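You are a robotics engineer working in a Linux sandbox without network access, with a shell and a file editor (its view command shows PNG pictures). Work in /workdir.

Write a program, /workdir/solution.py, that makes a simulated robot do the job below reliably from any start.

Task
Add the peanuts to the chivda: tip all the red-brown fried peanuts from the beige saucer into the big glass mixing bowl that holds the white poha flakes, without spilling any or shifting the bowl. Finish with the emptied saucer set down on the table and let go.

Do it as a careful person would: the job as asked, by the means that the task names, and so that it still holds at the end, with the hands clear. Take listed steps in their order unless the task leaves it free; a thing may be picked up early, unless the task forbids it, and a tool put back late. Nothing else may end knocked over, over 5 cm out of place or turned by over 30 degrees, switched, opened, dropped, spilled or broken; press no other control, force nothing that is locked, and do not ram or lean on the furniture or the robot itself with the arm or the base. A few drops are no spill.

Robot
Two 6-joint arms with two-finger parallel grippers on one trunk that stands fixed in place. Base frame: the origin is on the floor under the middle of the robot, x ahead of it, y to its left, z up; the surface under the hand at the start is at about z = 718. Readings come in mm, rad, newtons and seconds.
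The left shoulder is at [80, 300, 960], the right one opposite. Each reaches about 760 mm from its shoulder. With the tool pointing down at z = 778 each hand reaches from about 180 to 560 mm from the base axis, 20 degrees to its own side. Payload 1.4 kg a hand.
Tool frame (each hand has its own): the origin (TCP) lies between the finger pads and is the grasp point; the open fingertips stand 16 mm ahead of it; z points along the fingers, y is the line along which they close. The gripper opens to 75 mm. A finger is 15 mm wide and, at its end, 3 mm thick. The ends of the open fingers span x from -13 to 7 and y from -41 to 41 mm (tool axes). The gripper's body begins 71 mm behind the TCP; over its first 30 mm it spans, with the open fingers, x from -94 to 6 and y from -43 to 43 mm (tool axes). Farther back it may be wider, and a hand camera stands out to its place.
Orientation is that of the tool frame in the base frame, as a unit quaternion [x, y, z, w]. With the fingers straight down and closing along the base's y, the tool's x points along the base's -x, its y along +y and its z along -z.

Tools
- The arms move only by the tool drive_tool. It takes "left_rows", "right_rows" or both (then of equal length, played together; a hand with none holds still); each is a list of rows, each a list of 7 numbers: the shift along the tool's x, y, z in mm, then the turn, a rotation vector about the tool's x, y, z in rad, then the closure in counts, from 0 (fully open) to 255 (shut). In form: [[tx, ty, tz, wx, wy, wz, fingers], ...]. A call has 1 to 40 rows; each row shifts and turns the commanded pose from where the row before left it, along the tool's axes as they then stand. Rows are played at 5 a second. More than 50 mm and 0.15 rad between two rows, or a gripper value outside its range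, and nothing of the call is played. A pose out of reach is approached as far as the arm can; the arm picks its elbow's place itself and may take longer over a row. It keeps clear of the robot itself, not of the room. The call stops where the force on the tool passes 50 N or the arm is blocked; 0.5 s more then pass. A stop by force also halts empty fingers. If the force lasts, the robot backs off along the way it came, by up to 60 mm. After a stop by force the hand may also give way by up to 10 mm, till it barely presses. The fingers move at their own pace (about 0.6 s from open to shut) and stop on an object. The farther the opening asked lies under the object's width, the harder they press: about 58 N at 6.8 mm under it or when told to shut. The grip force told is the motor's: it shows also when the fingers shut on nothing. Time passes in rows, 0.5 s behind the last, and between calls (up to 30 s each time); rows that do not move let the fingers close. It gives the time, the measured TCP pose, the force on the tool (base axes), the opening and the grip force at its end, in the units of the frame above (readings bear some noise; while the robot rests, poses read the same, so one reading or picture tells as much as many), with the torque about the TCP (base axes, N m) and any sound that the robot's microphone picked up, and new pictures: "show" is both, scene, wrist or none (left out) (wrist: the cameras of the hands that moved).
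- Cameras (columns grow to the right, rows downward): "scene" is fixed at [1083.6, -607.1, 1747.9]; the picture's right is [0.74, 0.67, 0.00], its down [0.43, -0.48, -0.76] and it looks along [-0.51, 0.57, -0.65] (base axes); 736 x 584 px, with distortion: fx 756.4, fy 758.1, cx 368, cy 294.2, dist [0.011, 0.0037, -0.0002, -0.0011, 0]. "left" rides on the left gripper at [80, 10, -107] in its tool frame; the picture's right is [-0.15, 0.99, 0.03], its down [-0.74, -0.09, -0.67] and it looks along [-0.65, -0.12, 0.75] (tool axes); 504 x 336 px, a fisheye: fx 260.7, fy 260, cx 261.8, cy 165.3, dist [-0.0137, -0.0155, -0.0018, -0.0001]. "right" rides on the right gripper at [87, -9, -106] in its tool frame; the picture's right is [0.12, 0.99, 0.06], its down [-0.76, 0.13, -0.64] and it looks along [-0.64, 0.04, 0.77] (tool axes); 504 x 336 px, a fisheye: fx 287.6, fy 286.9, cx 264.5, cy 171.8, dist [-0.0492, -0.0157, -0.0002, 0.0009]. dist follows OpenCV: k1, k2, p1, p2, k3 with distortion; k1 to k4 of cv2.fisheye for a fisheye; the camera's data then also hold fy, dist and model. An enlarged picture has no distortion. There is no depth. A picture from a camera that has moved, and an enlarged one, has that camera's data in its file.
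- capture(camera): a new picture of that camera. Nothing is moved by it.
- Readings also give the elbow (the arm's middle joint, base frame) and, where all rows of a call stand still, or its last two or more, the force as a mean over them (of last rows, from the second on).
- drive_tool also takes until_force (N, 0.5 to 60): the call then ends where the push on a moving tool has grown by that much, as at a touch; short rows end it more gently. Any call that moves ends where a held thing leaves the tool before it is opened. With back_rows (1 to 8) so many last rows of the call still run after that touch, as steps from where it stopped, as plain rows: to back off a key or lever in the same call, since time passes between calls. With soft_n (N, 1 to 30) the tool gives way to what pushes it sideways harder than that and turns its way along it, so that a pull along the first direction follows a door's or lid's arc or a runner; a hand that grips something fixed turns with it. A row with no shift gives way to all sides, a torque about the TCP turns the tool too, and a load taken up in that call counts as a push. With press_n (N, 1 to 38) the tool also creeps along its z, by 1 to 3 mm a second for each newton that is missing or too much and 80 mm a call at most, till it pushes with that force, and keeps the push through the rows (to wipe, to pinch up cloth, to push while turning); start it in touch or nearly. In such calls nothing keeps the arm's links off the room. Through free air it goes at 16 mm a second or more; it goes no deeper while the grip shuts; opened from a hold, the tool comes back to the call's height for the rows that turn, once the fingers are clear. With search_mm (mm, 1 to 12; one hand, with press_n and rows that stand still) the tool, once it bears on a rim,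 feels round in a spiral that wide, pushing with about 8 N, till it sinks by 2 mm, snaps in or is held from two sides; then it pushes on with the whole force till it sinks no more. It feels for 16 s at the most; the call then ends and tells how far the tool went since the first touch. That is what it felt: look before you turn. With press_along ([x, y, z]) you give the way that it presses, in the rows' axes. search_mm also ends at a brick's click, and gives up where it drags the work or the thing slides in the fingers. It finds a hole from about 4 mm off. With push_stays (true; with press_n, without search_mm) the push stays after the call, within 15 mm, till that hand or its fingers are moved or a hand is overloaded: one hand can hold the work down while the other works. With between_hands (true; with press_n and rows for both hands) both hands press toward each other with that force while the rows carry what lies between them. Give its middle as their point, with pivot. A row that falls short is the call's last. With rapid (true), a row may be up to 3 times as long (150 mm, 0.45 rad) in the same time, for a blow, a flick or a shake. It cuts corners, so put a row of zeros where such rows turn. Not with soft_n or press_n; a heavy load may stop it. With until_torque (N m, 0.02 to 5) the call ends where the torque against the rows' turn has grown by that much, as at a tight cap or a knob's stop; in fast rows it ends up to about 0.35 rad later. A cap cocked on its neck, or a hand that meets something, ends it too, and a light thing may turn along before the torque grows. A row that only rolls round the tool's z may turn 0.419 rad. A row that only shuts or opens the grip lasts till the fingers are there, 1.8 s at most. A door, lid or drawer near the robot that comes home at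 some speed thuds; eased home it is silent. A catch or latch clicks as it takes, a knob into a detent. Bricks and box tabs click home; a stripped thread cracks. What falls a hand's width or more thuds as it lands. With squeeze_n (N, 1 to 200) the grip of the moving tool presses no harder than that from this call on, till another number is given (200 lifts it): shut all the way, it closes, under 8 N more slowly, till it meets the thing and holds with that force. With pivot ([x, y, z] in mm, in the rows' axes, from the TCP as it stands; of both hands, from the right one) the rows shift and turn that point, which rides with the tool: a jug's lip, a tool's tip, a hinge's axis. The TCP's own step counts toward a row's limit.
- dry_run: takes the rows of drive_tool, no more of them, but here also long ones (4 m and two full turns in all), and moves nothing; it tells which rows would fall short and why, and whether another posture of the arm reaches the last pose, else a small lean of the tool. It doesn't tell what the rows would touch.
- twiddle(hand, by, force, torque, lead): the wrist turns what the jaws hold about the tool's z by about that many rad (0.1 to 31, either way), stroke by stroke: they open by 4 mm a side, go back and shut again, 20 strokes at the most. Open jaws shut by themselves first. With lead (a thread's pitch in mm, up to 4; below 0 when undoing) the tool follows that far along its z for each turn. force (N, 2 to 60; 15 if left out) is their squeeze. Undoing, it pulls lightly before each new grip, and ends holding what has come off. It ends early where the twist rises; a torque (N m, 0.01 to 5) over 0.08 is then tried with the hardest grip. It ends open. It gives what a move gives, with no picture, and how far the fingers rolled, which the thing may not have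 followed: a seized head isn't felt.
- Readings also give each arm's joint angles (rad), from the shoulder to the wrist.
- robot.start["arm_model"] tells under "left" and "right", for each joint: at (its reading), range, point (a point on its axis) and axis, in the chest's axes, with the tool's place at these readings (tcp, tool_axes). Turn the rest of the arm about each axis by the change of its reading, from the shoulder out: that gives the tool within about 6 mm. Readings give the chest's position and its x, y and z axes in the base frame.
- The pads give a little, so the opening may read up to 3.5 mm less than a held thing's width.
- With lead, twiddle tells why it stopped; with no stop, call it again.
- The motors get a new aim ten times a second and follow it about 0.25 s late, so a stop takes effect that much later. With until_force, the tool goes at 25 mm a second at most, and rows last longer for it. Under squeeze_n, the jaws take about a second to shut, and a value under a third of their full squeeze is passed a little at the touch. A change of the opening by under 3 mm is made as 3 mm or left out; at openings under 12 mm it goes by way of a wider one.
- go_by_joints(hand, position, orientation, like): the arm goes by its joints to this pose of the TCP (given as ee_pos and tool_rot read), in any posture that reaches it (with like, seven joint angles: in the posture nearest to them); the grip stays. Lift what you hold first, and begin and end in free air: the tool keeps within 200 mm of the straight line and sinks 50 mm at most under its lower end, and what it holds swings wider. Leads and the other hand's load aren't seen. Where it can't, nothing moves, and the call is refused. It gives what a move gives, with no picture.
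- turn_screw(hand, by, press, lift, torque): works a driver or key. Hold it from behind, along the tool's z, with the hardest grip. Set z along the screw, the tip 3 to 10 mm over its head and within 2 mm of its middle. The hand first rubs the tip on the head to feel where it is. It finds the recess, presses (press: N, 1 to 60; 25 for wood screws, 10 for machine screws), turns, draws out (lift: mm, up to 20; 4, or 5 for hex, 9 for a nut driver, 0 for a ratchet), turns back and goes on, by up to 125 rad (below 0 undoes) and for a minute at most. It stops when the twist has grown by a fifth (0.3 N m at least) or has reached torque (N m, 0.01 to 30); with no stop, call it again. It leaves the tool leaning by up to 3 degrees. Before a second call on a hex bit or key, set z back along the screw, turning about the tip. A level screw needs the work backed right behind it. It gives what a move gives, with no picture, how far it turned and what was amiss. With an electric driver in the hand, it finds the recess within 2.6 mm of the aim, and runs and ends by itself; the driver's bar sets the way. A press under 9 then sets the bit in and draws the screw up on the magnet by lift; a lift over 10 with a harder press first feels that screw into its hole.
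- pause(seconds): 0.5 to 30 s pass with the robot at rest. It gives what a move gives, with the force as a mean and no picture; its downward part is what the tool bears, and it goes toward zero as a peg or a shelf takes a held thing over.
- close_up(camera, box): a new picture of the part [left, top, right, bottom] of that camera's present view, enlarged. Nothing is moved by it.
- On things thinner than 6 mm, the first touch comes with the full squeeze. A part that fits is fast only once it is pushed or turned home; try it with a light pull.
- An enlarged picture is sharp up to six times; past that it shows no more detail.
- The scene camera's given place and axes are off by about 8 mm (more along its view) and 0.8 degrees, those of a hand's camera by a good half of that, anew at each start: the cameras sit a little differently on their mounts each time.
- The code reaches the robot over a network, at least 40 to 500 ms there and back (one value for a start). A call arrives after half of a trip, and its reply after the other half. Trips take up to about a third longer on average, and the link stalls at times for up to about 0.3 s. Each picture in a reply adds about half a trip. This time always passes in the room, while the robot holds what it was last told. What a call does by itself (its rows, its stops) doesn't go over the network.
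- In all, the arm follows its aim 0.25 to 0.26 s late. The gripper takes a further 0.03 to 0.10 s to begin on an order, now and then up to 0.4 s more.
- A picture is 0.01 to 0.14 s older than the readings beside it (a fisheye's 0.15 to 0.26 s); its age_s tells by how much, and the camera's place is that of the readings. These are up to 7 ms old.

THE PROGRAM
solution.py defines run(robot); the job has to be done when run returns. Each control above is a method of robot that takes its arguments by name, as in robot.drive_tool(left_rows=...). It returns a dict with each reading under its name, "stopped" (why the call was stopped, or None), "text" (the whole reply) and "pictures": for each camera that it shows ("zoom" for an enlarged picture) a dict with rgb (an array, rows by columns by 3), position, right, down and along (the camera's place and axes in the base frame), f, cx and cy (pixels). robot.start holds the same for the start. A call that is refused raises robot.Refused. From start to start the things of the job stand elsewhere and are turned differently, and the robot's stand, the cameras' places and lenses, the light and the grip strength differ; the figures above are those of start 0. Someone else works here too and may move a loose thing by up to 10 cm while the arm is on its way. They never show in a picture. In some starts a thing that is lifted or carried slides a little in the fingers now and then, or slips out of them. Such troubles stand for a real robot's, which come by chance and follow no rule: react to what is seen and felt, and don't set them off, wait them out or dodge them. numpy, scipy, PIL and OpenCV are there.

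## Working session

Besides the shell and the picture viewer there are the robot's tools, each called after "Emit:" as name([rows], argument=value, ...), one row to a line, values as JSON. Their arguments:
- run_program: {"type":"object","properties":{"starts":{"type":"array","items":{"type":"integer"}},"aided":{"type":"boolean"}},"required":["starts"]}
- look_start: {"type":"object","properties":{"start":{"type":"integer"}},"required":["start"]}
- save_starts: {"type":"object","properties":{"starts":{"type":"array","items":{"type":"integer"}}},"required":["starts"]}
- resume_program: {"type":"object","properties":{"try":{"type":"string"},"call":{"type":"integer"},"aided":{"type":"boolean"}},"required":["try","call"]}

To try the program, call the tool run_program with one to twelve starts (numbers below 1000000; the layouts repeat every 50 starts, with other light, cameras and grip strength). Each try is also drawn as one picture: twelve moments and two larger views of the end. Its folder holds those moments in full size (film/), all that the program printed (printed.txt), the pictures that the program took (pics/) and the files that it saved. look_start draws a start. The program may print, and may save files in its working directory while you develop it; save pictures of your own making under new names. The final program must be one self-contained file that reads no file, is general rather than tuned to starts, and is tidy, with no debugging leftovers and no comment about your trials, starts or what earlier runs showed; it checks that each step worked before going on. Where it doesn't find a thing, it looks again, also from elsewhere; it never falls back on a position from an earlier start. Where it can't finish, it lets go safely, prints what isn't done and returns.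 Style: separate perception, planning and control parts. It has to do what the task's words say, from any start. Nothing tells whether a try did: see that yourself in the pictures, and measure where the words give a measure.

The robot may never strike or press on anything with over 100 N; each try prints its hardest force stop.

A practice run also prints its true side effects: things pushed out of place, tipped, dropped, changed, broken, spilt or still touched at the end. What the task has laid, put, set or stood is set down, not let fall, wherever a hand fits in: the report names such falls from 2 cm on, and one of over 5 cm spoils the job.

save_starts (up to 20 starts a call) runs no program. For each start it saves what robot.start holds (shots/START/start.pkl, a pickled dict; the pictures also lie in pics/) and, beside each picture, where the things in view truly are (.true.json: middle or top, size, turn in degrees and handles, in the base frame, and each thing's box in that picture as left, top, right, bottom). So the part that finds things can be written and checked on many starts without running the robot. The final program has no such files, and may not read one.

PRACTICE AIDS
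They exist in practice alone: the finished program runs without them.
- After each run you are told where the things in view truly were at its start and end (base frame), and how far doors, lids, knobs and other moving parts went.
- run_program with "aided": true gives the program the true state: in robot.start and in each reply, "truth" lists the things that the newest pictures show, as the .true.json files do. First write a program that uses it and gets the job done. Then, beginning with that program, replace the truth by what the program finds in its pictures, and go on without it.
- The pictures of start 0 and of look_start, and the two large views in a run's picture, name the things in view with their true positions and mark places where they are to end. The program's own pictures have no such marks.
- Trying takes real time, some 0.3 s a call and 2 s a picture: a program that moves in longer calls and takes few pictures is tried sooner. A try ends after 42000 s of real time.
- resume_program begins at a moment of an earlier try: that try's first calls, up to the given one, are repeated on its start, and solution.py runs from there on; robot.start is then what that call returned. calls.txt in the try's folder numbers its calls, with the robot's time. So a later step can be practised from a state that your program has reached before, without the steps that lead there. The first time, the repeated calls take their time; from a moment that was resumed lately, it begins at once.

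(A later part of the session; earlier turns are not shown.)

```bash
cd /workdir && cat src/a_head.py src/b_see.py
```

```text
"""Tips the peanuts from the beige saucer into the glass bowl and sets the saucer down again.

Perception traces the rims of both vessels and fuses them into one belief, which also calibrates
the arm and the cameras. Planning picks a hand, a grip on the saucer's wall and a tipping motion.
Control plays these motions on the soft joints. The job at the end ties the parts together.
Lengths are in mm and angles in rad; a pose is a pair (position, rotation matrix).
"""
from collections import namedtuple
from copy import copy

import cv2
import numpy as np
from scipy import fft
from scipy.ndimage import gaussian_filter, gaussian_filter1d, map_coordinates, maximum_filter
from scipy.optimize import least_squares
from scipy.spatial.transform import Rotation

# ======================================================================================
# Geometry
# ======================================================================================

DEG = np.pi / 180
UP = np.array([0.0, 0.0, 1.0])

# Balls (x, y, z, radius) in the tool frame that cover the fingers, gripper, wrist and camera.
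HAND_BALLS = np.array([
    [-3, 0, 8, 11], [-12, 0, -18, 20], [-16, 0, -48, 26], [-48, 0, -55, 24], [-78, 0, -70, 22],
    [-6, 34, -84, 17], [-6, -34, -84, 17], [-82, 34, -84, 17], [-82, -34, -84, 17], [-6, 0, -84, 17],
    [-44, 30, -84, 20], [-44, -30, -84, 20], [-44, 0, -125, 34], [-44, 0, -166, 45],
    [20, 0, -130, 10], [55, 0, -123, 10], [92, 0, -116, 26]], float)

Circle = namedtuple("Circle", "centre normal radius")


def norm(v):
    return np.linalg.norm(v, axis=-1)


def unit(v):
    return v / np.maximum(norm(v), 1e-12)[..., None]


def wrap(angle):
    return (angle + np.pi) % (2 * np.pi) - np.pi


def heading(angle):
    return np.stack([np.cos(angle), np.sin(angle), np.zeros_like(angle)], -1)


def bearing(v):
    return np.arctan2(v[..., 1], v[..., 0])


def turn(rotvec):
    return Rotation.from_rotvec(rotvec).as_matrix()


def rotvec_of(matrix):
    return Rotation.from_matrix(matrix).as_rotvec()


def about(axis, angle):
    """Rotation matrices about the coordinate axis 0, 1 or 2."""
    i, j = (axis + 1) % 3, (axis + 2) % 3
    m = np.zeros(np.shape(angle) + (3, 3))
    m[..., axis, axis] = 1
    m[..., i, i] = m[..., j, j] = np.cos(angle)
    m[..., j, i] = np.sin(angle)
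    m[..., i, j] = -m[..., j, i]
    return m


def turn_onto(a, b):
    """The least rotation that takes the unit vector a to b."""
    axis = np.cross(a, b)
    return turn(unit(axis) * np.arctan2(norm(axis), a @ b))


def plane_axes(normal):
    first = unit(np.cross(normal, np.eye(3)[np.argmin(abs(normal))]))
    return first, np.cross(normal, first)


def circle_points(circle, count=120):
    a, b = plane_axes(circle.normal)
    t = np.arange(count)[:, None] * 2 * np.pi / count
    return circle.centre + circle.radius * (np.cos(t) * a + np.sin(t) * b)


def placed(pose, points):
    """Points given in the frame of a pose (or of many poses), in the base frame."""
    return pose[0][..., None, :] + points @ np.swapaxes(pose[1], -1, -2)


def segment_gap(points, a, b):
    """Distance of points from the line segment between a and b."""
    along = np.sum((points - a) * (b - a), -1) / np.sum((b - a) ** 2, -1)
    return norm(points - a - np.clip(along, 0, 1)[..., None] * (b - a))


def straight(start, end, count=20):
    """Poses along the straight way between two poses."""
    t = np.linspace(0, 1, count)[:, None]
    return start[0] + t * (end[0] - start[0]), turn(t * rotvec_of(end[1] @ start[1].T)) @ start[1]


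def ramp(value, low, high):
    return np.clip((value - low) / (high - low), 0, 1)


def kalman(x, cov, terms, news, noise):
    """A state and its covariance after a linear measurement that differs by news from what was expected."""
    gain = cov @ terms.T @ np.linalg.inv(terms @ cov @ terms.T + np.eye(len(news)) * np.square(noise))
    rest = np.eye(len(x)) - gain @ terms
    return x + gain @ news, rest @ cov @ rest.T + gain * np.square(noise) @ gain.T


class Chain:
    """Kinematics of one arm. Its joints are: yaw, shoulder, elbow, wrist pitch, wrist bend, roll."""

    SHOULDER, UPPER, FORE, KINK, NECK = 20.0, 264.0, 252.25, 0.2402, 74.0
    HAND = np.array([44.0, 0.0, 166.3])
    MOVING = [0, 1, 3, 4, 5, 6]

    def __init__(self, name, start):
        model = start["arm_model"][name]
        self.outward = 1 if name == "left" else -1
        self.base = np.add(start["chest position"], [*model["point"][0][:2], model["point"][1][2]])
        self.zero, self.tilt = np.zeros(6), np.eye(3)
        ends = np.array([self.joints(q) for q in np.transpose(model["range"])])
        self.low, self.high = ends.min(0) + 0.07, ends.max(0) - 0.07
        self.low[2] = self.KINK + 0.15

    def corrected(self, zero, shift, tilt):
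        """This arm with errors of its joints' zeros and of its foot's place."""
        chain = copy(self)
        chain.zero, chain.base, chain.tilt = zero, self.base + shift, turn([*tilt, 0])
        return chain

    def joints(self, reading):
        s = -self.outward
        return (np.array(reading, float)[self.MOVING] - [0, 0, 0, 0, np.pi / 2, 0]) * [s, 1, 1, 1, s, s]

    def links(self, q):
        """Shoulder, elbow, end of the forearm and middle of the wrist."""
        q = q + self.zero
        out = heading(q[..., 0])
        points = [self.SHOULDER * out]
        for length, lean in ((self.UPPER, q[..., 1]), (self.FORE, q[..., 1] + q[..., 2] - self.KINK),
                             (self.NECK, q[..., 1:4].sum(-1))):
            points.append(points[-1] + length * (np.sin(lean)[..., None] * out + np.cos(lean)[..., None] * UP))
        return self.base + np.stack(points, -2) @ self.tilt.T

    def pose(self, q):
        a = q + self.zero
        rot = (self.tilt @ about(2, a[..., 0]) @ about(1, a[..., 1:4].sum(-1))
               @ about(0, a[..., 4]) @ about(2, a[..., 5]))
        return self.links(q)[..., 3, :] + rot @ self.HAND, rot

    def solve(self, pose):
        """Joints for a pose. Beyond the reach the elbow comes out past its limit."""
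        wrist = (pose[0] - pose[1] @ self.HAND - self.base) @ self.tilt
        yaw = bearing(wrist)
        m = about(2, -yaw) @ self.tilt.T @ pose[1]
        lean = wrap(np.arctan2(m[..., 0, 2], m[..., 2, 2]) - np.pi / 2) + np.pi / 2
        out = norm(wrist[..., :2]) - self.SHOULDER - self.NECK * np.sin(lean)
        rise = wrist[..., 2] - self.NECK * np.cos(lean)
        cos = (out ** 2 + rise ** 2 - self.UPPER ** 2 - self.FORE ** 2) / (2 * self.UPPER * self.FORE)
        fold = np.arccos(np.clip(cos, -1, 1)) - np.maximum(cos - 1, 0)
        shoulder = np.arctan2(out, rise) - np.arctan2(self.FORE * np.sin(fold), self.UPPER + self.FORE * np.cos(fold))
        elbow = fold + self.KINK
        bend, roll = -np.arcsin(np.clip(m[..., 1, 2], -1, 1)), np.arctan2(m[..., 1, 0], m[..., 1, 1])
        return np.stack([yaw, shoulder, elbow, lean - shoulder - elbow, bend, roll], -1) - self.zero

    def margin(self, q):
        """How far the tightest joint is from its limit."""
        return np.minimum(q - self.low, self.high - q).min(-1)

    def levers(self, q, point):
        """Torque (N m) on each joint from a weight of 1 N at a point of the tool frame."""
        def height(q):
            position, rot = self.pose(q)
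            return (position + rot @ point)[..., 2]

        return height(q)[..., None] - height(q[..., None, :] + np.eye(6) / 1000)


# ======================================================================================
# Perception
# ======================================================================================

SAUCER, BOWL = "saucer", "bowl"
HANDS = ("left", "right")
USUAL_TABLE = 785.0
USUAL_RADIUS = {SAUCER: 71.0, BOWL: 85.5}    # the bowl's is that of the middle of its rim's bead
HEIGHT = {SAUCER: 0.38, BOWL: 1.26}          # of the rim over the table, in radii (the bowl is on a board)
BEAD = 0.038                                 # half the thickness of the bowl's rim, in radii

# The saucer's outside from top to foot: radius and depth, in radii of its rim.
PROFILE = ((0.965, 0), (0.995, 0.035), (0.83, 0.21), (0.64, 0.38))

# The outline of a shut finger, as the hand's camera sees it, in the tool frame; and how far off that camera may be.
FINGER_OUTLINE = np.array([[7, 20.1, -45], [7, 9.4, -20], [7, 5.2, -5], [7, 2.3, 14.3], [7, 0, 14.3],
                           [-8.8, 0, 14.3], [-19.4, 0, 0], [-37.6, 0, -30]])
CAMERA_DOUBT = 3.5

# A traced rim: its circle, the parameters of that, rays to its edge (camera axes), the share of the whole
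# rim that was found, and the share of its visible part.
Sighting = namedtuple("Sighting", "circle x rays share clarity")


class View:
    """A picture with its camera."""

    def __init__(self, picture):
        self.rgb = cv2.GaussianBlur(np.asarray(picture["rgb"], np.float32), (0, 0), 0.6)
        self.hidden = np.zeros(self.rgb.shape[:2], np.uint8)
        self.position = np.array(picture["position"], float)
        self.rot = turn(rotvec_of(np.column_stack([picture[axis] for axis in ("right", "down", "along")])))
        self.focal = np.array([picture["f"], picture.get("fy", picture["f"])], float)
        self.middle = np.array([picture["cx"], picture["cy"]], float)
        self.fisheye = picture.get("model") == "fisheye"
        self.dist = np.array(picture.get("dist", np.zeros(5)), float)

    def seen_from(self, position, rot):
        view = copy(self)
        view.position, view.rot = position, rot
        return view

    def project(self, points):
        """Pixels of the points, and which of them lie in the picture."""
        x, y, z = np.moveaxis((points - self.position) @ self.rot, -1, 0)
        off = np.hypot(x, y) + 1e-9
        angle = np.arctan2(off, z)
        if self.fisheye:
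            scale = angle * np.polyval([*self.dist[3::-1], 1], np.minimum(angle, 1.3) ** 2) / off
            x, y = x * scale, y * scale
        else:
            k1, k2, p1, p2, k3 = self.dist
            x, y = x / np.maximum(z, 1), y / np.maximum(z, 1)
            r2 = np.minimum(x * x + y * y, 1)
            scale = 1 + r2 * (k1 + r2 * (k2 + r2 * k3))
            x, y = (x * scale + 2 * p1 * x * y + p2 * (r2 + 2 * x * x),
                    y * scale + 2 * p2 * x * y + p1 * (r2 + 2 * y * y))
        pixels = np.clip(np.stack([x, y], -1) * self.focal + self.middle, -5000, 5000).astype(np.float32)
        inside = np.all((pixels > 1) & (pixels < np.array(self.rgb.shape[1::-1]) - 2), -1) & (angle < 1.05)
        return pixels, inside

    def outline(self, points):
        """Mask of the pixels that the convex hull of the points covers."""
        hull = cv2.convexHull(self.project(points)[0].round().astype(np.int32))
        return cv2.fillConvexPoly(np.zeros_like(self.hidden), hull, 1)

    def without(self, points):
        """This view, less what the body with these corners hides."""
        view = copy(self)
        view.hidden = self.hidden | self.outline(points)
        return view

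    def colours(self, points):
        """Colours at a grid of points, and which of them can be seen."""
        pixels, inside = self.project(points)
        return (cv2.remap(self.rgb, pixels, None, cv2.INTER_LINEAR, borderMode=cv2.BORDER_REPLICATE),
                inside & (cv2.remap(self.hidden, pixels, None, cv2.INTER_NEAREST) == 0))


def without_fingers(view, tool, opening):
    corners = np.array([[x, opening / 2 + y, z] for z, xs, ys in ((15, (-12, 7), (-1, 4)), (-71, (-45, 7), (-1, 30)))
                        for x in xs for y in ys])
    return view.without(placed(tool, corners)).without(placed(tool, corners * [1, -1, 1]))


def without_arm(view, chain, q):
    ball = unit(np.array([[x, y, z] for x in (-1, 0, 1) for y in (-1, 0, 1) for z in (-1, 0, 1)], float))
    links, hand = chain.links(q), placed(chain.pose(q), HAND_BALLS[:, :3])[:, None] + HAND_BALLS[:, 3:, None] * ball
    for part in [links[i:i + 2, None] + 42 * ball for i in range(3)] + [hand[2:-3], hand[-3:]]:
        view = view.without(part.reshape(-1, 3))
    return view


def tones(rgb):
    """Log brightness and warmth. Their differences depend little on exposure and colour cast."""
    log = np.log(rgb + 12)
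    return log.mean(-1), log[..., 0] - log[..., 2]


def likeness(view, kind, circle):
    """How well the colours inside, on and outside a circle fit this vessel's rim, from 0 to 1."""
    shares = (0.84, 0.9, 0.95, 0.975, 1.0, 1.025, 1.05, 1.15, 1.25)
    spokes = circle_points(circle, 72) - circle.centre
    rgb, seen = view.colours(circle.centre + np.multiply.outer(shares, spokes))
    if seen[4].mean() < 0.3:
        return 0.0
    light, warm = tones(rgb[:, seen[4]])
    inner, on, outer = warm[:2].mean(0), warm[2:7].min(0), warm[7:].mean(0)
    if kind == SAUCER:
        # A beige wall: somewhat warmer than the table around it, and no darker.
        return (ramp(np.percentile(inner - outer, 35), 0.03, 0.14) * ramp(np.median(inner - outer), 0.8, 0.55)
                * ramp(np.median(light[:2] - light[7:]), -0.25, 0.05))
    # A colourless rim, through which and around which the wooden board shows.
    return ramp(np.percentile(inner - on, 60), 0.03, 0.15) * ramp(np.percentile(outer - on, 75), 0.03, 0.15)


def edge_field(rgb, blur):
    """Edges as complex numbers: their size (up to 1) is the edge's strength, their angle twice its direction."""
    tensor = sum(((cv2.Scharr(a, -1, 1, 0) + 1j * cv2.Scharr(a, -1, 0, 1)) / 32) ** 2 for a in tones(rgb))
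    real, imag, size = (cv2.GaussianBlur(a, (0, 0), blur) for a in (tensor.real, tensor.imag, abs(tensor)))
    return ((real + 1j * imag) / (size + 0.04 ** 2)).astype(np.complex64)


def ring_scores(rgb, seen, radii):
    """For each radius and centre in a top view: how much of that ring runs along edges."""
    field = edge_field(rgb, 1.0) * seen
    pad = int(max(radii)) + 3
    shape = [fft.next_fast_len(n + 2 * pad) for n in field.shape]
    spectrum = fft.fft2(field, shape)
    grid = np.arange(-pad, pad + 1)
    grid = grid[None] + 1j * grid[:, None]
    scores = []
    for radius in radii:
        weight = np.clip(1 - abs(abs(grid) - radius), 0, 1)
        kernel = (weight / weight.sum() * np.exp(-2j * np.angle(grid))).astype(np.complex64)
        full = fft.ifft2(spectrum * fft.fft2(kernel, shape)).real
        scores.append(full[pad:pad + field.shape[0], pad:pad + field.shape[1]])
    return np.array(scores)


def find_rings(view, kind, guess, span, cell=2.5):
    """Level circles within span of a guessed one that may be this vessel's rim, the likeliest first."""
    radii = guess.radius * np.arange(0.79, 1.25, 0.03)
    grid = np.arange(-span - 1.5 * guess.radius, span + 1.5 * guess.radius, cell)
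    points = guess.centre + np.stack(np.broadcast_arrays(grid[None], grid[:, None], 0), -1)
    rgb, seen = view.colours(points)
    if seen.sum() < 400:
        return []
    rows, columns = np.flatnonzero(seen.any(1)), np.flatnonzero(seen.any(0))
    part = np.s_[max(rows[0] - 15, 0):rows[-1] + 15, max(columns[0] - 15, 0):columns[-1] + 15]
    scores = ring_scores(rgb[part], seen[part], radii / cell)
    peaks = np.argwhere((scores == maximum_filter(scores, (3, 5, 5))) & (scores > 0.2))
    found = []
    for i, y, x in peaks[np.argsort(-scores[tuple(peaks.T)])][:150]:
        circle = Circle(points[part][y, x], UP, radii[i])
        found.append((scores[i, y, x] * likeness(view, kind, circle), circle))
    return [circle for score, circle in sorted(found, key=lambda item: -item[0]) if score > 0.18][:5]


def rim_response(kind, rgb, step, radius, grain):
    """How much each sample of colour profiles that run outward across a rim looks like that rim."""
    def smoothed(a, width, order=0):
        return gaussian_filter1d(a, width / step, axis=1, order=order, mode="nearest")

    def shifted(a, distance):
        return a[:, np.clip(np.arange(a.shape[1]) + int(round(distance / step)), 0, a.shape[1] - 1)]

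    change = smoothed(rgb, grain, order=1) * (2.5 * grain / step) / (smoothed(rgb, 4 * grain) + 12)
    light, warm = change.mean(-1), change[..., 0] - change[..., 2]
    if kind == SAUCER:
        edge = np.maximum(np.maximum(-light, 0.5 * light) - 2 * warm, 0)
        return edge / (edge + 0.5)
    edge = np.hypot(light, warm)
    edge = edge / (edge + 0.25)
    half = BEAD * radius
    warmth = smoothed(tones(rgb)[1], 0.4 * half)
    dip = (shifted(warmth, 1.8 * half) + shifted(warmth, -1.8 * half)) / 2 - warmth
    return 0.6 * np.sqrt(shifted(edge, half) * shifted(edge, -half)) + 0.4 * np.tanh(dip / 0.25)


def rim_misses(rays, origin, circle):
    """Angle by which each ray from the origin passes outside a circle."""
    centre, normal, radius = circle.centre - origin, circle.normal, circle.radius
    height, slant = centre @ normal, rays @ normal
    offset = height * rays - slant[:, None] * centre
    outward = unit(offset)
    gradient = height * outward - (outward @ centre + radius * np.sign(slant))[:, None] * normal
    return (norm(offset) - radius * abs(slant)) / norm(gradient)


def circles_near(guess, lean):
    """The family of circles around a guess, by five parameters of about unit size."""
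    a, b = plane_axes(guess.normal)
    return lambda x: Circle(guess.centre + 25 * x[:3], unit(guess.normal + lean * (x[3] * a + x[4] * b)), guess.radius)


def trace_rim(view, kind, family, x, reach):
    """Fits a circle of a family to the rim in a picture, beginning at x, within about reach of it."""
    first = family(x)
    grain = max(0.6, 0.7 * norm(first.centre - view.position) / view.focal[0])
    tolerance = max(1.0, grain) * (1.0 if kind == SAUCER else 1.3)
    step = 0.25
    for width in np.geomspace(reach, 2.5, 4 if reach < 15 else 6):
        points = circle_points(family(x)) - view.position
        across = unit(np.cross(np.roll(points, -1, 0) - np.roll(points, 1, 0), points))
        across *= np.sign(np.sum(across * (points - points.mean(0))))
        offsets = np.arange(-width - 8, width + 8, step)
        samples = points[:, None] + offsets[:, None] * across[:, None]
        rgb, seen = view.colours(samples + view.position)
        visible = seen[:, len(offsets) // 2]
        response = rim_response(kind, rgb, step, first.radius, grain) * seen
        nearness = (1 - 0.3 * (offsets / width) ** 2) * (abs(offsets) <= width)
        best = np.arange(len(points)), np.argmax(gaussian_filter1d(response, 1.0, axis=0, mode="wrap") * nearness, 1)
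        clear = (response[best] > 0.27) & visible
        if clear.sum() < 20:
            return Sighting(first, x, np.zeros((0, 3)), 0.0, 0.0)
        rays, ranges = unit(samples[best][clear]), norm(points[clear])
        weights = ranges / max(0.6 * tolerance, width / 4)
        x = least_squares(lambda x: np.r_[np.arcsinh(rim_misses(rays, view.position, family(x)) * weights), x],
                          x, max_nfev=25).x
    good = abs(rim_misses(rays, view.position, family(x))) * ranges < tolerance
    return Sighting(family(x), x, rays[good] @ view.rot, good.sum() / len(points), good.sum() / visible.sum())


def search_rim(view, kind, guess, span, lean):
    """Sightings of a vessel within span of a guess, the best first. The camera may be off by about lean."""
    found = []
    tips = [(0, 0), (1, 0), (-1, 0), (0, 1), (0, -1)] if lean > 0.05 else [(0, 0)]
    for tip in tips:
        error = turn([tip[0] * lean, tip[1] * lean, 0])
        for ring in find_rings(view.seen_from(view.position, error @ view.rot), kind, guess, span):
            ring = Circle(view.position + (ring.centre - view.position) @ error, UP @ error, ring.radius)
            sighting = trace_rim(view, kind, circles_near(ring, lean), np.zeros(5), 9)
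            like = likeness(view, kind, sighting.circle)
            if sighting.share > 0.45 and sighting.clarity > 0.65 and like > 0.4:
                found.append((sighting.share * sighting.clarity * like, sighting))
        if any(score > 0.7 for score, _ in found):
            break
    return [sighting for _, sighting in sorted(found, key=lambda item: -item[0])]


def saucer_shell(radius, count=24):
    """Points on the saucer's outside, in its own frame: first those of its rim."""
    return np.concatenate([circle_points(Circle(-depth * radius * UP, UP, share * radius), count)
                           for share, depth in PROFILE])


def as_complex(pixels):
    return pixels[..., 0] + 1j * pixels[..., 1]


def fit_outline(view, outlines, count):
    """Finds count parameters, of about unit size, at which an outline runs along the picture's edges.

    outlines gives for rows of parameters their points in the picture and the unit normals there.
    Also tells how much of the outline runs along edges, for the parameters found and for zeros.
    """
    def scores(x):
        spots, normals = outlines(x)
        along = map_coordinates(field, [spots.imag, spots.real], order=1) / normals ** 2
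        return along.real.clip(0).mean(1) - 0.004 * norm(x) ** 2

    edges = edge_field(view.rgb, 0.7) * (view.hidden == 0)
    random = np.random.default_rng(0)
    best = zeros = np.zeros((1, count))
    for spread, blur in ((1.3, 3.0), (0.6, 2.0), (0.35, 1.4), (0.2, 1.0), (0.12, 0.7), (0.06, 0.7)):
        field = gaussian_filter(edges, blur) * max(blur / 1.5, 1)
        x = np.r_[best, zeros, best[np.arange(700) % len(best)] + spread * random.normal(size=(700, count))]
        best = x[np.argsort(-scores(x))[:20]]
    return best[0], *scores(np.r_[best[:1], zeros])


def trace_fingers(view, tool, opening):
    """How far a hand's camera lies from its given place (tool axes), by the outline of the open fingers."""
    def outlines(x):
        spots, ahead = as_complex(view.project(placed(tool, points[:, None] - CAMERA_DOUBT * x[:, None]))[0])
        return spots, 1j * np.exp(1j * np.angle(ahead - spots))

    points = np.concatenate([np.linspace(a, b, int(norm(b - a) / 2.5) + 1, endpoint=False)
                             for a, b in zip(FINGER_OUTLINE, FINGER_OUTLINE[1:])]) + [0, opening / 2, 0]
    points = np.stack([(points[:-1] + points[1:]) / 2, points[1:]])
    points = np.concatenate([points, points * [1, -1, 1]], 1)
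    x, score, _ = fit_outline(view, outlines, 3)
    return CAMERA_DOUBT * x if score > 0.35 else None


def trace_held(view, tool, hold, radius, doubt):
    """The saucer's pose in the fingers, where it may have shifted and turned by about doubt from the given hold."""
    def holds(x):
        swing = turn(x[..., 3:] * doubt[3:])
        return swing @ hold.centre + x[..., :3] * doubt[:3], swing @ hold.rot

    def outlines(x):
        centre, rot = holds(x)
        pixels, _ = view.project(placed((placed(tool, centre), tool[1] @ rot), saucer_shell(radius, 48)))
        points = as_complex(pixels)
        rim = points[:, :48]
        outward = np.exp(1j * np.angle(1j * (np.roll(rim, 1, 1) - np.roll(rim, -1, 1)))).astype(np.complex64)
        outward *= np.sign(((rim - rim.mean(1, keepdims=True)) / outward).real)
        reach = np.stack([outward.real, outward.imag], -1) @ np.swapaxes(pixels, 1, 2)
        return np.hstack([rim, np.take_along_axis(points, reach.argmax(-1), 1)]), np.tile(outward, 2)

    x, new, old = fit_outline(view, outlines, 6)
    if new < old + 0.05:
        return hold
    centre, rot = holds(x)
    return hold._replace(centre=centre, rot=turn_onto(hold.rot[:, 2], rot[:, 2]) @ hold.rot)


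def peanut_area(view, saucer):
    """Area (mm2) of the patches inside the saucer's rim that are much redder than the rest of it."""
    inside = (view.outline(circle_points(saucer._replace(radius=0.9 * saucer.radius))) > 0) & (view.hidden == 0)
    log = np.log(cv2.GaussianBlur(view.rgb, (0, 0), 1.2) + 12)
    redness = log[..., 0] - log[..., 1]
    patches = (inside & (redness > np.percentile(redness[inside], 30) + 0.2)).astype(np.uint8)
    patches = cv2.morphologyEx(patches, cv2.MORPH_OPEN, np.ones((5, 5), np.uint8))
    return patches.sum() * (norm(saucer.centre - view.position) / view.focal[0]) ** 2
```

```bash
cd /workdir && cat src/c_belief.py src/d_plan.py
```

```text
Shot = namedtuple("Shot", "camera view joints")


class Belief:
    """Kalman filter over both rims (x, y, z, radius) and the errors of the cameras and the arms."""

    SCENE_ERRORS = [10.0] * 3 + [0.7 * DEG] * 3
    ARM_ERRORS = {"zero": np.array([1, 1.2, 1.5, 3, 3, 3]) * DEG, "shift": [8.0, 5.0, 5.0], "tilt": [0.8 * DEG] * 2,
                  "camera": [CAMERA_DOUBT] * 3 + [0.35 * DEG] * 3,
                  "play": np.array([0.25, 0.2, 0.25, 0.35, 0.35, 0.35]) * DEG}
    EDGE_ERROR = 3.0        # of one traced point; generous, since neighbours err alike
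    GATE = 25.0

    def __init__(self, chains):
        self.chains, self.known = chains, set()
        blocks = {SAUCER: [1e3, 1e3, 3, 2.5], BOWL: [1e3, 1e3, 9, 3], "scene": self.SCENE_ERRORS}
        blocks.update({(hand, part): sigma for hand in HANDS for part, sigma in self.ARM_ERRORS.items()})
        ends = np.cumsum([len(sigma) for sigma in blocks.values()])
        self.at = {key: np.arange(end - len(sigma), end) for (key, sigma), end in zip(blocks.items(), ends)}
        self.x, table = np.zeros(ends[-1]), np.zeros(ends[-1])
        for kind, radius in USUAL_RADIUS.items():
            self.x[self.at[kind][2:]] = USUAL_TABLE + HEIGHT[kind] * radius, radius
            table[self.at[kind][2]] = 35.0
        scale = 0.06 * self.x
        self.cov = np.diag(np.concatenate(list(blocks.values())) ** 2) + np.outer(scale, scale) + np.outer(table, table)

    def circle(self, kind, x=None):
        state = (self.x if x is None else x)[self.at[kind]]
        return Circle(state[:3], UP, state[3])

    def table(self):
        """The table's height, taken on the safe side."""
        saucer, z = self.circle(SAUCER), self.at[SAUCER][2]
        return saucer.centre[2] - HEIGHT[SAUCER] * saucer.radius + 1.5 * np.sqrt(self.cov[z, z])

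    def chain(self, hand, x=None):
        """The arm as it truly stands for given joint readings."""
        zero, play, shift, tilt = ((self.x if x is None else x)[self.at[hand, part]]
                                   for part in ("zero", "play", "shift", "tilt"))
        return self.chains[hand].corrected(zero + play, shift, tilt)

    def view(self, shot, x=None):
        """A shot's view from where its camera truly is."""
        x = self.x if x is None else x
        position, rot = shot.view.position, shot.view.rot
        if shot.camera == "scene":
            error = x[self.at["scene"]]
            return shot.view.seen_from(position + error[:3], turn(error[3:]) @ rot)
        error = x[self.at[shot.camera, "camera"]]
        read, true = self.chains[shot.camera].pose(shot.joints), self.chain(shot.camera, x).pose(shot.joints)
        return shot.view.seen_from(true[0] + true[1] @ ((position - read[0]) @ read[1] + error[:3]),
                                   true[1] @ turn(error[3:]) @ read[1].T @ rot)

    def arm_moved(self, hand, change):
        """The play in the joints is taken up anew as they turn."""
        play = self.at[hand, "play"]
        keep = np.ones(len(self.x))
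        keep[play] = 0.8 * np.exp(-norm(change) / 0.5)
        self.x, self.cov = self.x * keep, self.cov * np.outer(keep, keep)
        self.cov[play, play] += (1 - keep[play] ** 2) * self.ARM_ERRORS["play"] ** 2

    def calibrate(self, shot, opening):
        """Learns where a hand's camera sits from the open fingers in its picture."""
        tool = self.chains[shot.camera].pose(shot.joints)
        shift = trace_fingers(shot.view, tool, opening)
        if shift is None:
            return
        lever = FINGER_OUTLINE.mean(0) * [1, 0, 1] - (shot.view.position - tool[0]) @ tool[1]
        terms = np.zeros((3, len(self.x)))
        terms[:, self.at[shot.camera, "camera"]] = np.hstack([np.eye(3), np.cross(np.eye(3), lever).T])
        self.x, self.cov = kalman(self.x, self.cov, terms, shift - terms @ self.x, [0.6, 0.4, 1.0])

    def fused(self, kind, shot, sighting, drift):
        """(surprise, state, covariance) after a sighting, if the vessel may have moved by about drift."""
        place = self.at[kind][:2]
        keys = ["scene"] if shot.camera == "scene" else [(shot.camera, part) for part in self.ARM_ERRORS]
        used = np.concatenate([self.at[key] for key in [kind] + keys])
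        cov, x = self.cov.copy(), self.x.copy()
        cov[place, place] += drift ** 2
        if drift:
            x[place] = sighting.circle.centre[:2]
        weight = norm(sighting.circle.centre - shot.view.position) / self.EDGE_ERROR

        def misses(x, circle=None):
            view = self.view(shot, x)
            return rim_misses(sighting.rays @ view.rot.T, view.position, circle or self.circle(kind, x)) * weight

        own = misses(self.x, sighting.circle)
        for _ in range(4):
            error = misses(x)
            jacobian = np.zeros((len(error), len(x)))
            jacobian[:, used] = np.transpose([misses(x + step) - error for step in np.eye(len(x))[used] / 1e4]) * 1e4
            inverse = np.linalg.inv(jacobian @ cov @ jacobian.T + np.eye(len(error)))
            news = jacobian @ (x - self.x) - error
            gain = cov @ jacobian.T @ inverse
            x = self.x + gain @ news
        rest = np.eye(len(x)) - gain @ jacobian
        return news @ inverse @ news - own @ own, x, rest @ cov @ rest.T + gain @ gain.T

    def absorb(self, kind, shot, sightings):
        """Takes in the sighting that best fits the vessel, where it was or moved along the table, if any does."""
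        options = []
        for sighting in sightings:
            for drift in (0.0, 60.0) if kind in self.known else (60.0,):
                surprise, x, cov = self.fused(kind, shot, sighting, drift)
                reach = min(norm((self.circle(kind, x).centre - chain.base)[:2]) for chain in self.chains.values())
                if surprise < self.GATE and reach < 950:
                    options.append((surprise + 12 * bool(drift) - 30 * sighting.share * sighting.clarity ** 2, x, cov))
        if options:
            _, self.x, self.cov = min(options, key=lambda option: option[0])
            self.known.add(kind)
        return bool(options)

    @staticmethod
    def convincing(view, kind, sighting):
        if sighting.share < 0.3:
            return sighting.share > 0.16 and sighting.clarity > 0.85
        return sighting.clarity > 0.65 and likeness(view, kind, sighting.circle) > 0.15

    def locate(self, kind, shot):
        """Looks for a standing vessel in a shot. Tells whether it was seen."""
        view, guess = self.view(shot), self.circle(kind)
        lean = 0.015
        if shot.camera != "scene":
            wrist = self.at[shot.camera, "zero"][3:]
            lean = 0.03 + np.sqrt(self.cov[wrist, wrist].mean())
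            return self.absorb(kind, shot, search_rim(view, kind, guess, 1200, lean))
        sightings = [trace_rim(view, kind, circles_near(guess, lean), np.zeros(5), 9)]
        if sightings[0].clarity < 0.9 or sightings[0].share < 0.45:
            sightings += search_rim(view, kind, guess, 160, lean)
        return self.absorb(kind, shot, [s for s in sightings if self.convincing(view, kind, s)])


# ======================================================================================
# Planning
# ======================================================================================

WALL = 45 * DEG     # slope of the saucer's wall
BITE = 10.0         # how far past the saucer's edge the TCP goes
PAD = 6.0           # how far the middle of the pads lies beside the TCP, away from the camera
INSET = 2.2         # how far the middle of the wall lies inside the traced edge
NEAR = 38.0         # how far back from the grip the fingers are lined up with the wall
EDGE = 20.0         # and how far back their tips are just past its edge
LIFT = 20.0         # how high over its place the saucer is held to be looked at
HOVER = (55.0, 35.0)                                # how far back and up from the grip the approach begins
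CAMERA = np.array([83.0, 0.0, -106.0])              # about where a hand's camera sits, in the tool frame
FREE_SIGHT = unit(np.array([-0.47, 0.0, 0.88]))     # and where it looks past the fingers

# The tipping motion: tilt of the saucer, height of its lip over the bowl's rim, how far the lip stays
# short of the bowl's middle along the pouring direction, and how much it matters that it is there.
TILTS = np.arange(0, 130, 10) * DEG
LIP_HEIGHT = np.interp(TILTS / DEG, [0, 20, 40, 60, 90, 120], [64, 42, 24, 12, 6, 12])
LIP_BACK = np.interp(TILTS / DEG, [0, 20, 40, 60, 120], [-30, -10, 10, 16, 5])
LIP_WEIGHT = np.interp(TILTS / DEG, [0, 20, 50], [0.02, 0.1, 1.0])

Hold = namedtuple("Hold", "side centre rot")           # the saucer's pose in the tool frame
Pour = namedtuple("Pour", "cost directions shorts lips")
Grip = namedtuple("Grip", "cost heading")


def usual_hold(side, radius):
    """The saucer pinched by its wall, with the camera to the left (side 1) or right (side -1).

    The saucer's frame lies in the middle of its rim, with x away from the fingers and z up.
    """
    z = np.array([np.cos(WALL), 0, -np.sin(WALL)])
    x = np.array([0.0, side, 0])
    rot = np.array([x, np.cross(z, x), z])
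    return Hold(side, rot @ [radius, 0, 0] - [PAD, side * INSET, BITE], rot)


def tool_pose(hold, centre, rot):
    """The tool pose that puts a held saucer at this centre and rotation."""
    tool = rot @ hold.rot.T
    return centre - tool @ hold.centre, tool


def backed_off(pose, back, rise=0.0):
    return pose[0] - back * pose[1][..., 2] + rise * UP, pose[1]


def bowl_gap(points, bowl):
    """Distance of points from the bowl's wall and from the board under it."""
    flat = np.stack([norm((points - bowl.centre)[..., :2]) - bowl.radius, points[..., 2] - bowl.centre[2]], -1)
    wall = segment_gap(flat, np.zeros(2), np.array([-0.2, -0.8]) * bowl.radius)
    return np.minimum(wall - BEAD * bowl.radius, flat[..., 1] + bowl.radius)


def shortfall(value, wanted, scale):
    return (np.maximum(wanted - value, 0) / scale) ** 2


def strain(chain, q):
    """Cost of postures near the joints' limits or near a stretched elbow."""
    return shortfall(chain.margin(q), 0.18, 0.04) + shortfall(q[..., 2] - chain.KINK, 0.5, 0.25)


def fit_joints(chain, poses, point=np.zeros(3)):
    """Joints for tool poses. Where the wrist cannot turn so far, a point of the tool frame keeps its place."""
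    goal, rot = poses[0] + poses[1] @ point, poses[1]
    for _ in range(6):
        q = np.clip(chain.solve((goal - rot @ point, rot)), chain.low + 0.03, chain.high - 0.03)
        rot = chain.pose(q)[1]
    return q


def pour_poses(side, radius, bowl, stage, direction, short, lip):
    """Saucer poses (centre, rotation) at stages of the tipping, which may lie between those of TILTS.

    It pours along direction, displaced by short, over the point of its rim that is lip away from the fingers.
    """
    tilt, height, back = (np.interp(stage, np.arange(len(TILTS)), table) for table in (TILTS, LIP_HEIGHT, LIP_BACK))
    tipped = about(2, direction) @ about(1, tilt)
    aim = bowl.centre + short + height[..., None] * UP - back[..., None] * heading(direction)
    return aim - radius * tipped[..., 0], tipped @ about(2, side * (lip - np.pi))


def cheapest_path(costs, axes):
    """Cheapest run through a grid of costs for each stage, where a step costs its squared length on the axes."""
    totals = [costs[0]]
    for cost in costs[1:]:
        total = totals[-1]
        for i, axis in enumerate(axes):
            total = np.moveaxis((np.moveaxis(total, i, -1)[..., None, :] + (axis[:, None] - axis) ** 2).min(-1), -1, i)
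        totals.append(total + cost)
    path, steps = [], 0
    for total in totals[::-1]:
        path.insert(0, np.unravel_index(np.argmin(total + steps), total.shape))
        steps = sum((grid - grid[path[0]]) ** 2 for grid in np.meshgrid(*axes, indexing="ij"))
    return totals[-1].min(), np.array(path)


def plan_pour(chain, hold, radius, bowl):
    """The best way to tip the saucer sideways over the bowl, with the hand clear of it and on its near side."""
    outward = bearing(bowl.centre - chain.base)
    directions = outward + hold.side * np.arange(48, 160, 8) * DEG
    shorts = np.array([0.0, 8, 16, 24, 33, 44, 56, 70, 90])
    lips = np.arange(76, 150, 8) * DEG
    stage, direction, short, lip = np.ix_(np.arange(len(TILTS)), directions, shorts, lips)
    centre, rot = pour_poses(hold.side, radius, bowl, stage, direction, -short[..., None] * heading(outward), lip)
    tool = tool_pose(hold, centre, rot)
    balls = placed(tool, HAND_BALLS[:, :3])
    hand_gap = (bowl_gap(balls, bowl) - HAND_BALLS[:, 3]).min(-1)
    saucer_gap = bowl_gap(placed((centre, rot[..., :1, :, :]), saucer_shell(radius)), bowl).min(-1)
    sideways = abs((balls - bowl.centre) @ heading(outward + np.pi / 2)).max(-1)
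    costs = (strain(chain, chain.solve(tool)) + shortfall(hand_gap, 30, 6) + shortfall(saucer_gap, 18, 4)
             + LIP_WEIGHT[stage] * (short / 14) ** 2 + shortfall(-sideways, -110, 35)
             + shortfall(lip, 100 * DEG, 40 * DEG))
    cost, path = cheapest_path(costs, [directions / (22 * DEG), shorts / 28, lips / (22 * DEG)])
    return Pour(cost, directions[path[:, 0]], -shorts[path[:, 1], None] * heading(outward), lips[path[:, 2]])


def pour_path(pour, hold, radius, bowl, stages):
    """Tool poses at the given stages of a planned pour."""
    def at(values):
        return np.interp(stages, np.arange(len(TILTS)), gaussian_filter1d(values, 0.6, mode="nearest"))

    short = np.stack([at(column) for column in pour.shorts.T], -1)
    return tool_pose(hold, *pour_poses(hold.side, radius, bowl, stages, at(pour.directions), short, at(pour.lips)))


def trunk_gap(chain, q):
    """Distance of the hand from its own upper arm and from the beam that carries the arms."""
    balls = placed(chain.pose(q), HAND_BALLS[:, :3])
    beam = norm(np.maximum(abs(balls - [30, 0, chain.base[2] - 110]) - [100, abs(chain.base[1]) + 100, 45], 0))
    links = chain.links(q)
    own = segment_gap(balls, links[..., :1, :] - 40 * UP, links[..., 1:2, :]) - 45
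    return (np.minimum(beam, own) - HAND_BALLS[:, 3]).min(-1)


def headroom(chain, q, table, bowl):
    """How far the hand is above the low things on the table, the bowl and the tall things behind that."""
    balls = placed(chain.pose(q), HAND_BALLS[:, :3])
    offset = balls - bowl.centre
    tops = table + 40 + ramp(norm(offset[..., :2]), bowl.radius + 110, bowl.radius + 50) * (bowl.centre[2] - table - 30)
    tops = np.maximum(tops, table + 230 * ramp(offset @ heading(bearing(bowl.centre - chain.base)), -110, -30))
    return (balls[..., 2] - HAND_BALLS[:, 3] - tops).min(-1)


def plan_grip(chain, hold, saucer):
    """The best heading from which to pinch the saucer's wall."""
    swing = np.arange(-40, 135, 5) * DEG
    headings = bearing(saucer.centre - chain.base) + hold.side * swing
    grip = tool_pose(hold, saucer.centre, about(2, headings))
    cost = ((swing - 15 * DEG) / (40 * DEG)) ** 2
    for back, rise in ((0, 0), (NEAR, 0), HOVER, (0, 80)):
        q = chain.solve(backed_off(grip, back, rise))
        cost = cost + strain(chain, q) + shortfall(trunk_gap(chain, q), 50, 10)
    return Grip(cost.min(), headings[cost.argmin()])


def plan_look(chain, target, table, bowl, roll=0.0):
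    """Joints at which the hand's camera looks down at a point, past the fingers."""
    lean, distance = (a.ravel() for a in np.meshgrid(np.arange(110, 215, 5) * DEG, np.arange(230, 500, 20)))
    rot = about(2, bearing(target - chain.base)) @ about(1, lean) @ about(2, roll)
    sight = rot @ FREE_SIGHT
    q = chain.solve((target - rot @ CAMERA - distance[:, None] * sight, rot))
    cost = (strain(chain, q) + shortfall(trunk_gap(chain, q), 70, 10) + shortfall(headroom(chain, q, table, bowl), 65, 8)
            + ((distance - 250) / 100) ** 2 + shortfall(-sight[:, 2], 0.9, 0.15))
    return q[cost.argmin()]


def plan_travel(chain, start, end, table, bowl):
    """A joint path for the empty hand, arched as far as needed to clear what stands on the table."""
    t = np.linspace(0, 1, 30)[:, None]
    position, rot = chain.pose(start + t * (end - start))
    arches = np.array([0.0, 25, 50, 80, 120])
    paths = chain.solve((position + arches[:, None, None] * np.sin(np.pi * t) * UP, rot))
    paths = np.clip(paths, chain.low, chain.high)
    costs = shortfall(headroom(chain, paths, table, bowl), 45, 15) + shortfall(trunk_gap(chain, paths), 50, 10)
    return paths[np.argmin(costs.sum(1) + arches / 10)]


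def rest_posture(yaw):
    """Folded up, with the hand high and pointing down."""
    return np.array([yaw, -0.1, 1.45, 1.3, 0.0, 0.0])


def plan_parking(chain, targets, other_base, camera):
    """A rest posture that leaves the other arm its way to the targets and the fixed camera its view."""
    yaws = np.arange(-20, 85, 10) * DEG
    q = np.array([rest_posture(chain.outward * yaw) for yaw in yaws])
    points = np.concatenate([chain.links(q)[:, 1:], placed(chain.pose(q), HAND_BALLS[[0, -1], :3])], 1)
    cost = (yaws / (60 * DEG)) ** 2
    for target in targets:
        cost += shortfall(segment_gap(points[..., :2], other_base[:2], target[:2]).min(1), 300, 25)
        cost += shortfall(segment_gap(points, camera, target).min(1), 170, 60)
    return q[cost.argmin()]


def plan_carry(chain, hold, start, end):
    """Tool poses that take the level saucer between two poses, moving sideways only at the greater height."""
    t = np.linspace(0, 1, 40)
    first, last = start[0] - chain.base, end[0] - chain.base
    rising = last[2] > first[2]
    upward = np.sin(np.pi / 2 * ramp(t, 0, 0.5)) if rising else 1 - np.sin(np.pi / 2 * ramp(t, 1, 0.5))
    onward = (1 - np.cos(np.pi * (ramp(t, 0.1, 1) if rising else ramp(t, 0, 0.9)))) / 2
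    reach = norm(first[:2]) + onward * (norm(last[:2]) - norm(first[:2]))
    centre = reach[:, None] * heading(bearing(first) + onward * wrap(bearing(last) - bearing(first)))
    centre[:, 2] = first[2] + upward * (last[2] - first[2])
    return tool_pose(hold, chain.base + centre, turn(onward[:, None] * rotvec_of(end[1] @ start[1].T)) @ start[1])


def choose_hand(chains, saucer, bowl):
    """(cost, hand, side) of the best way to do the job with any of these arms."""
    options = []
    for hand, chain in chains.items():
        for side in (1, -1):
            hold = usual_hold(side, saucer.radius)
            cost = plan_grip(chain, hold, saucer).cost + plan_pour(chain, hold, saucer.radius, bowl).cost
            options.append((cost, hand, side))
    return min(options)
```

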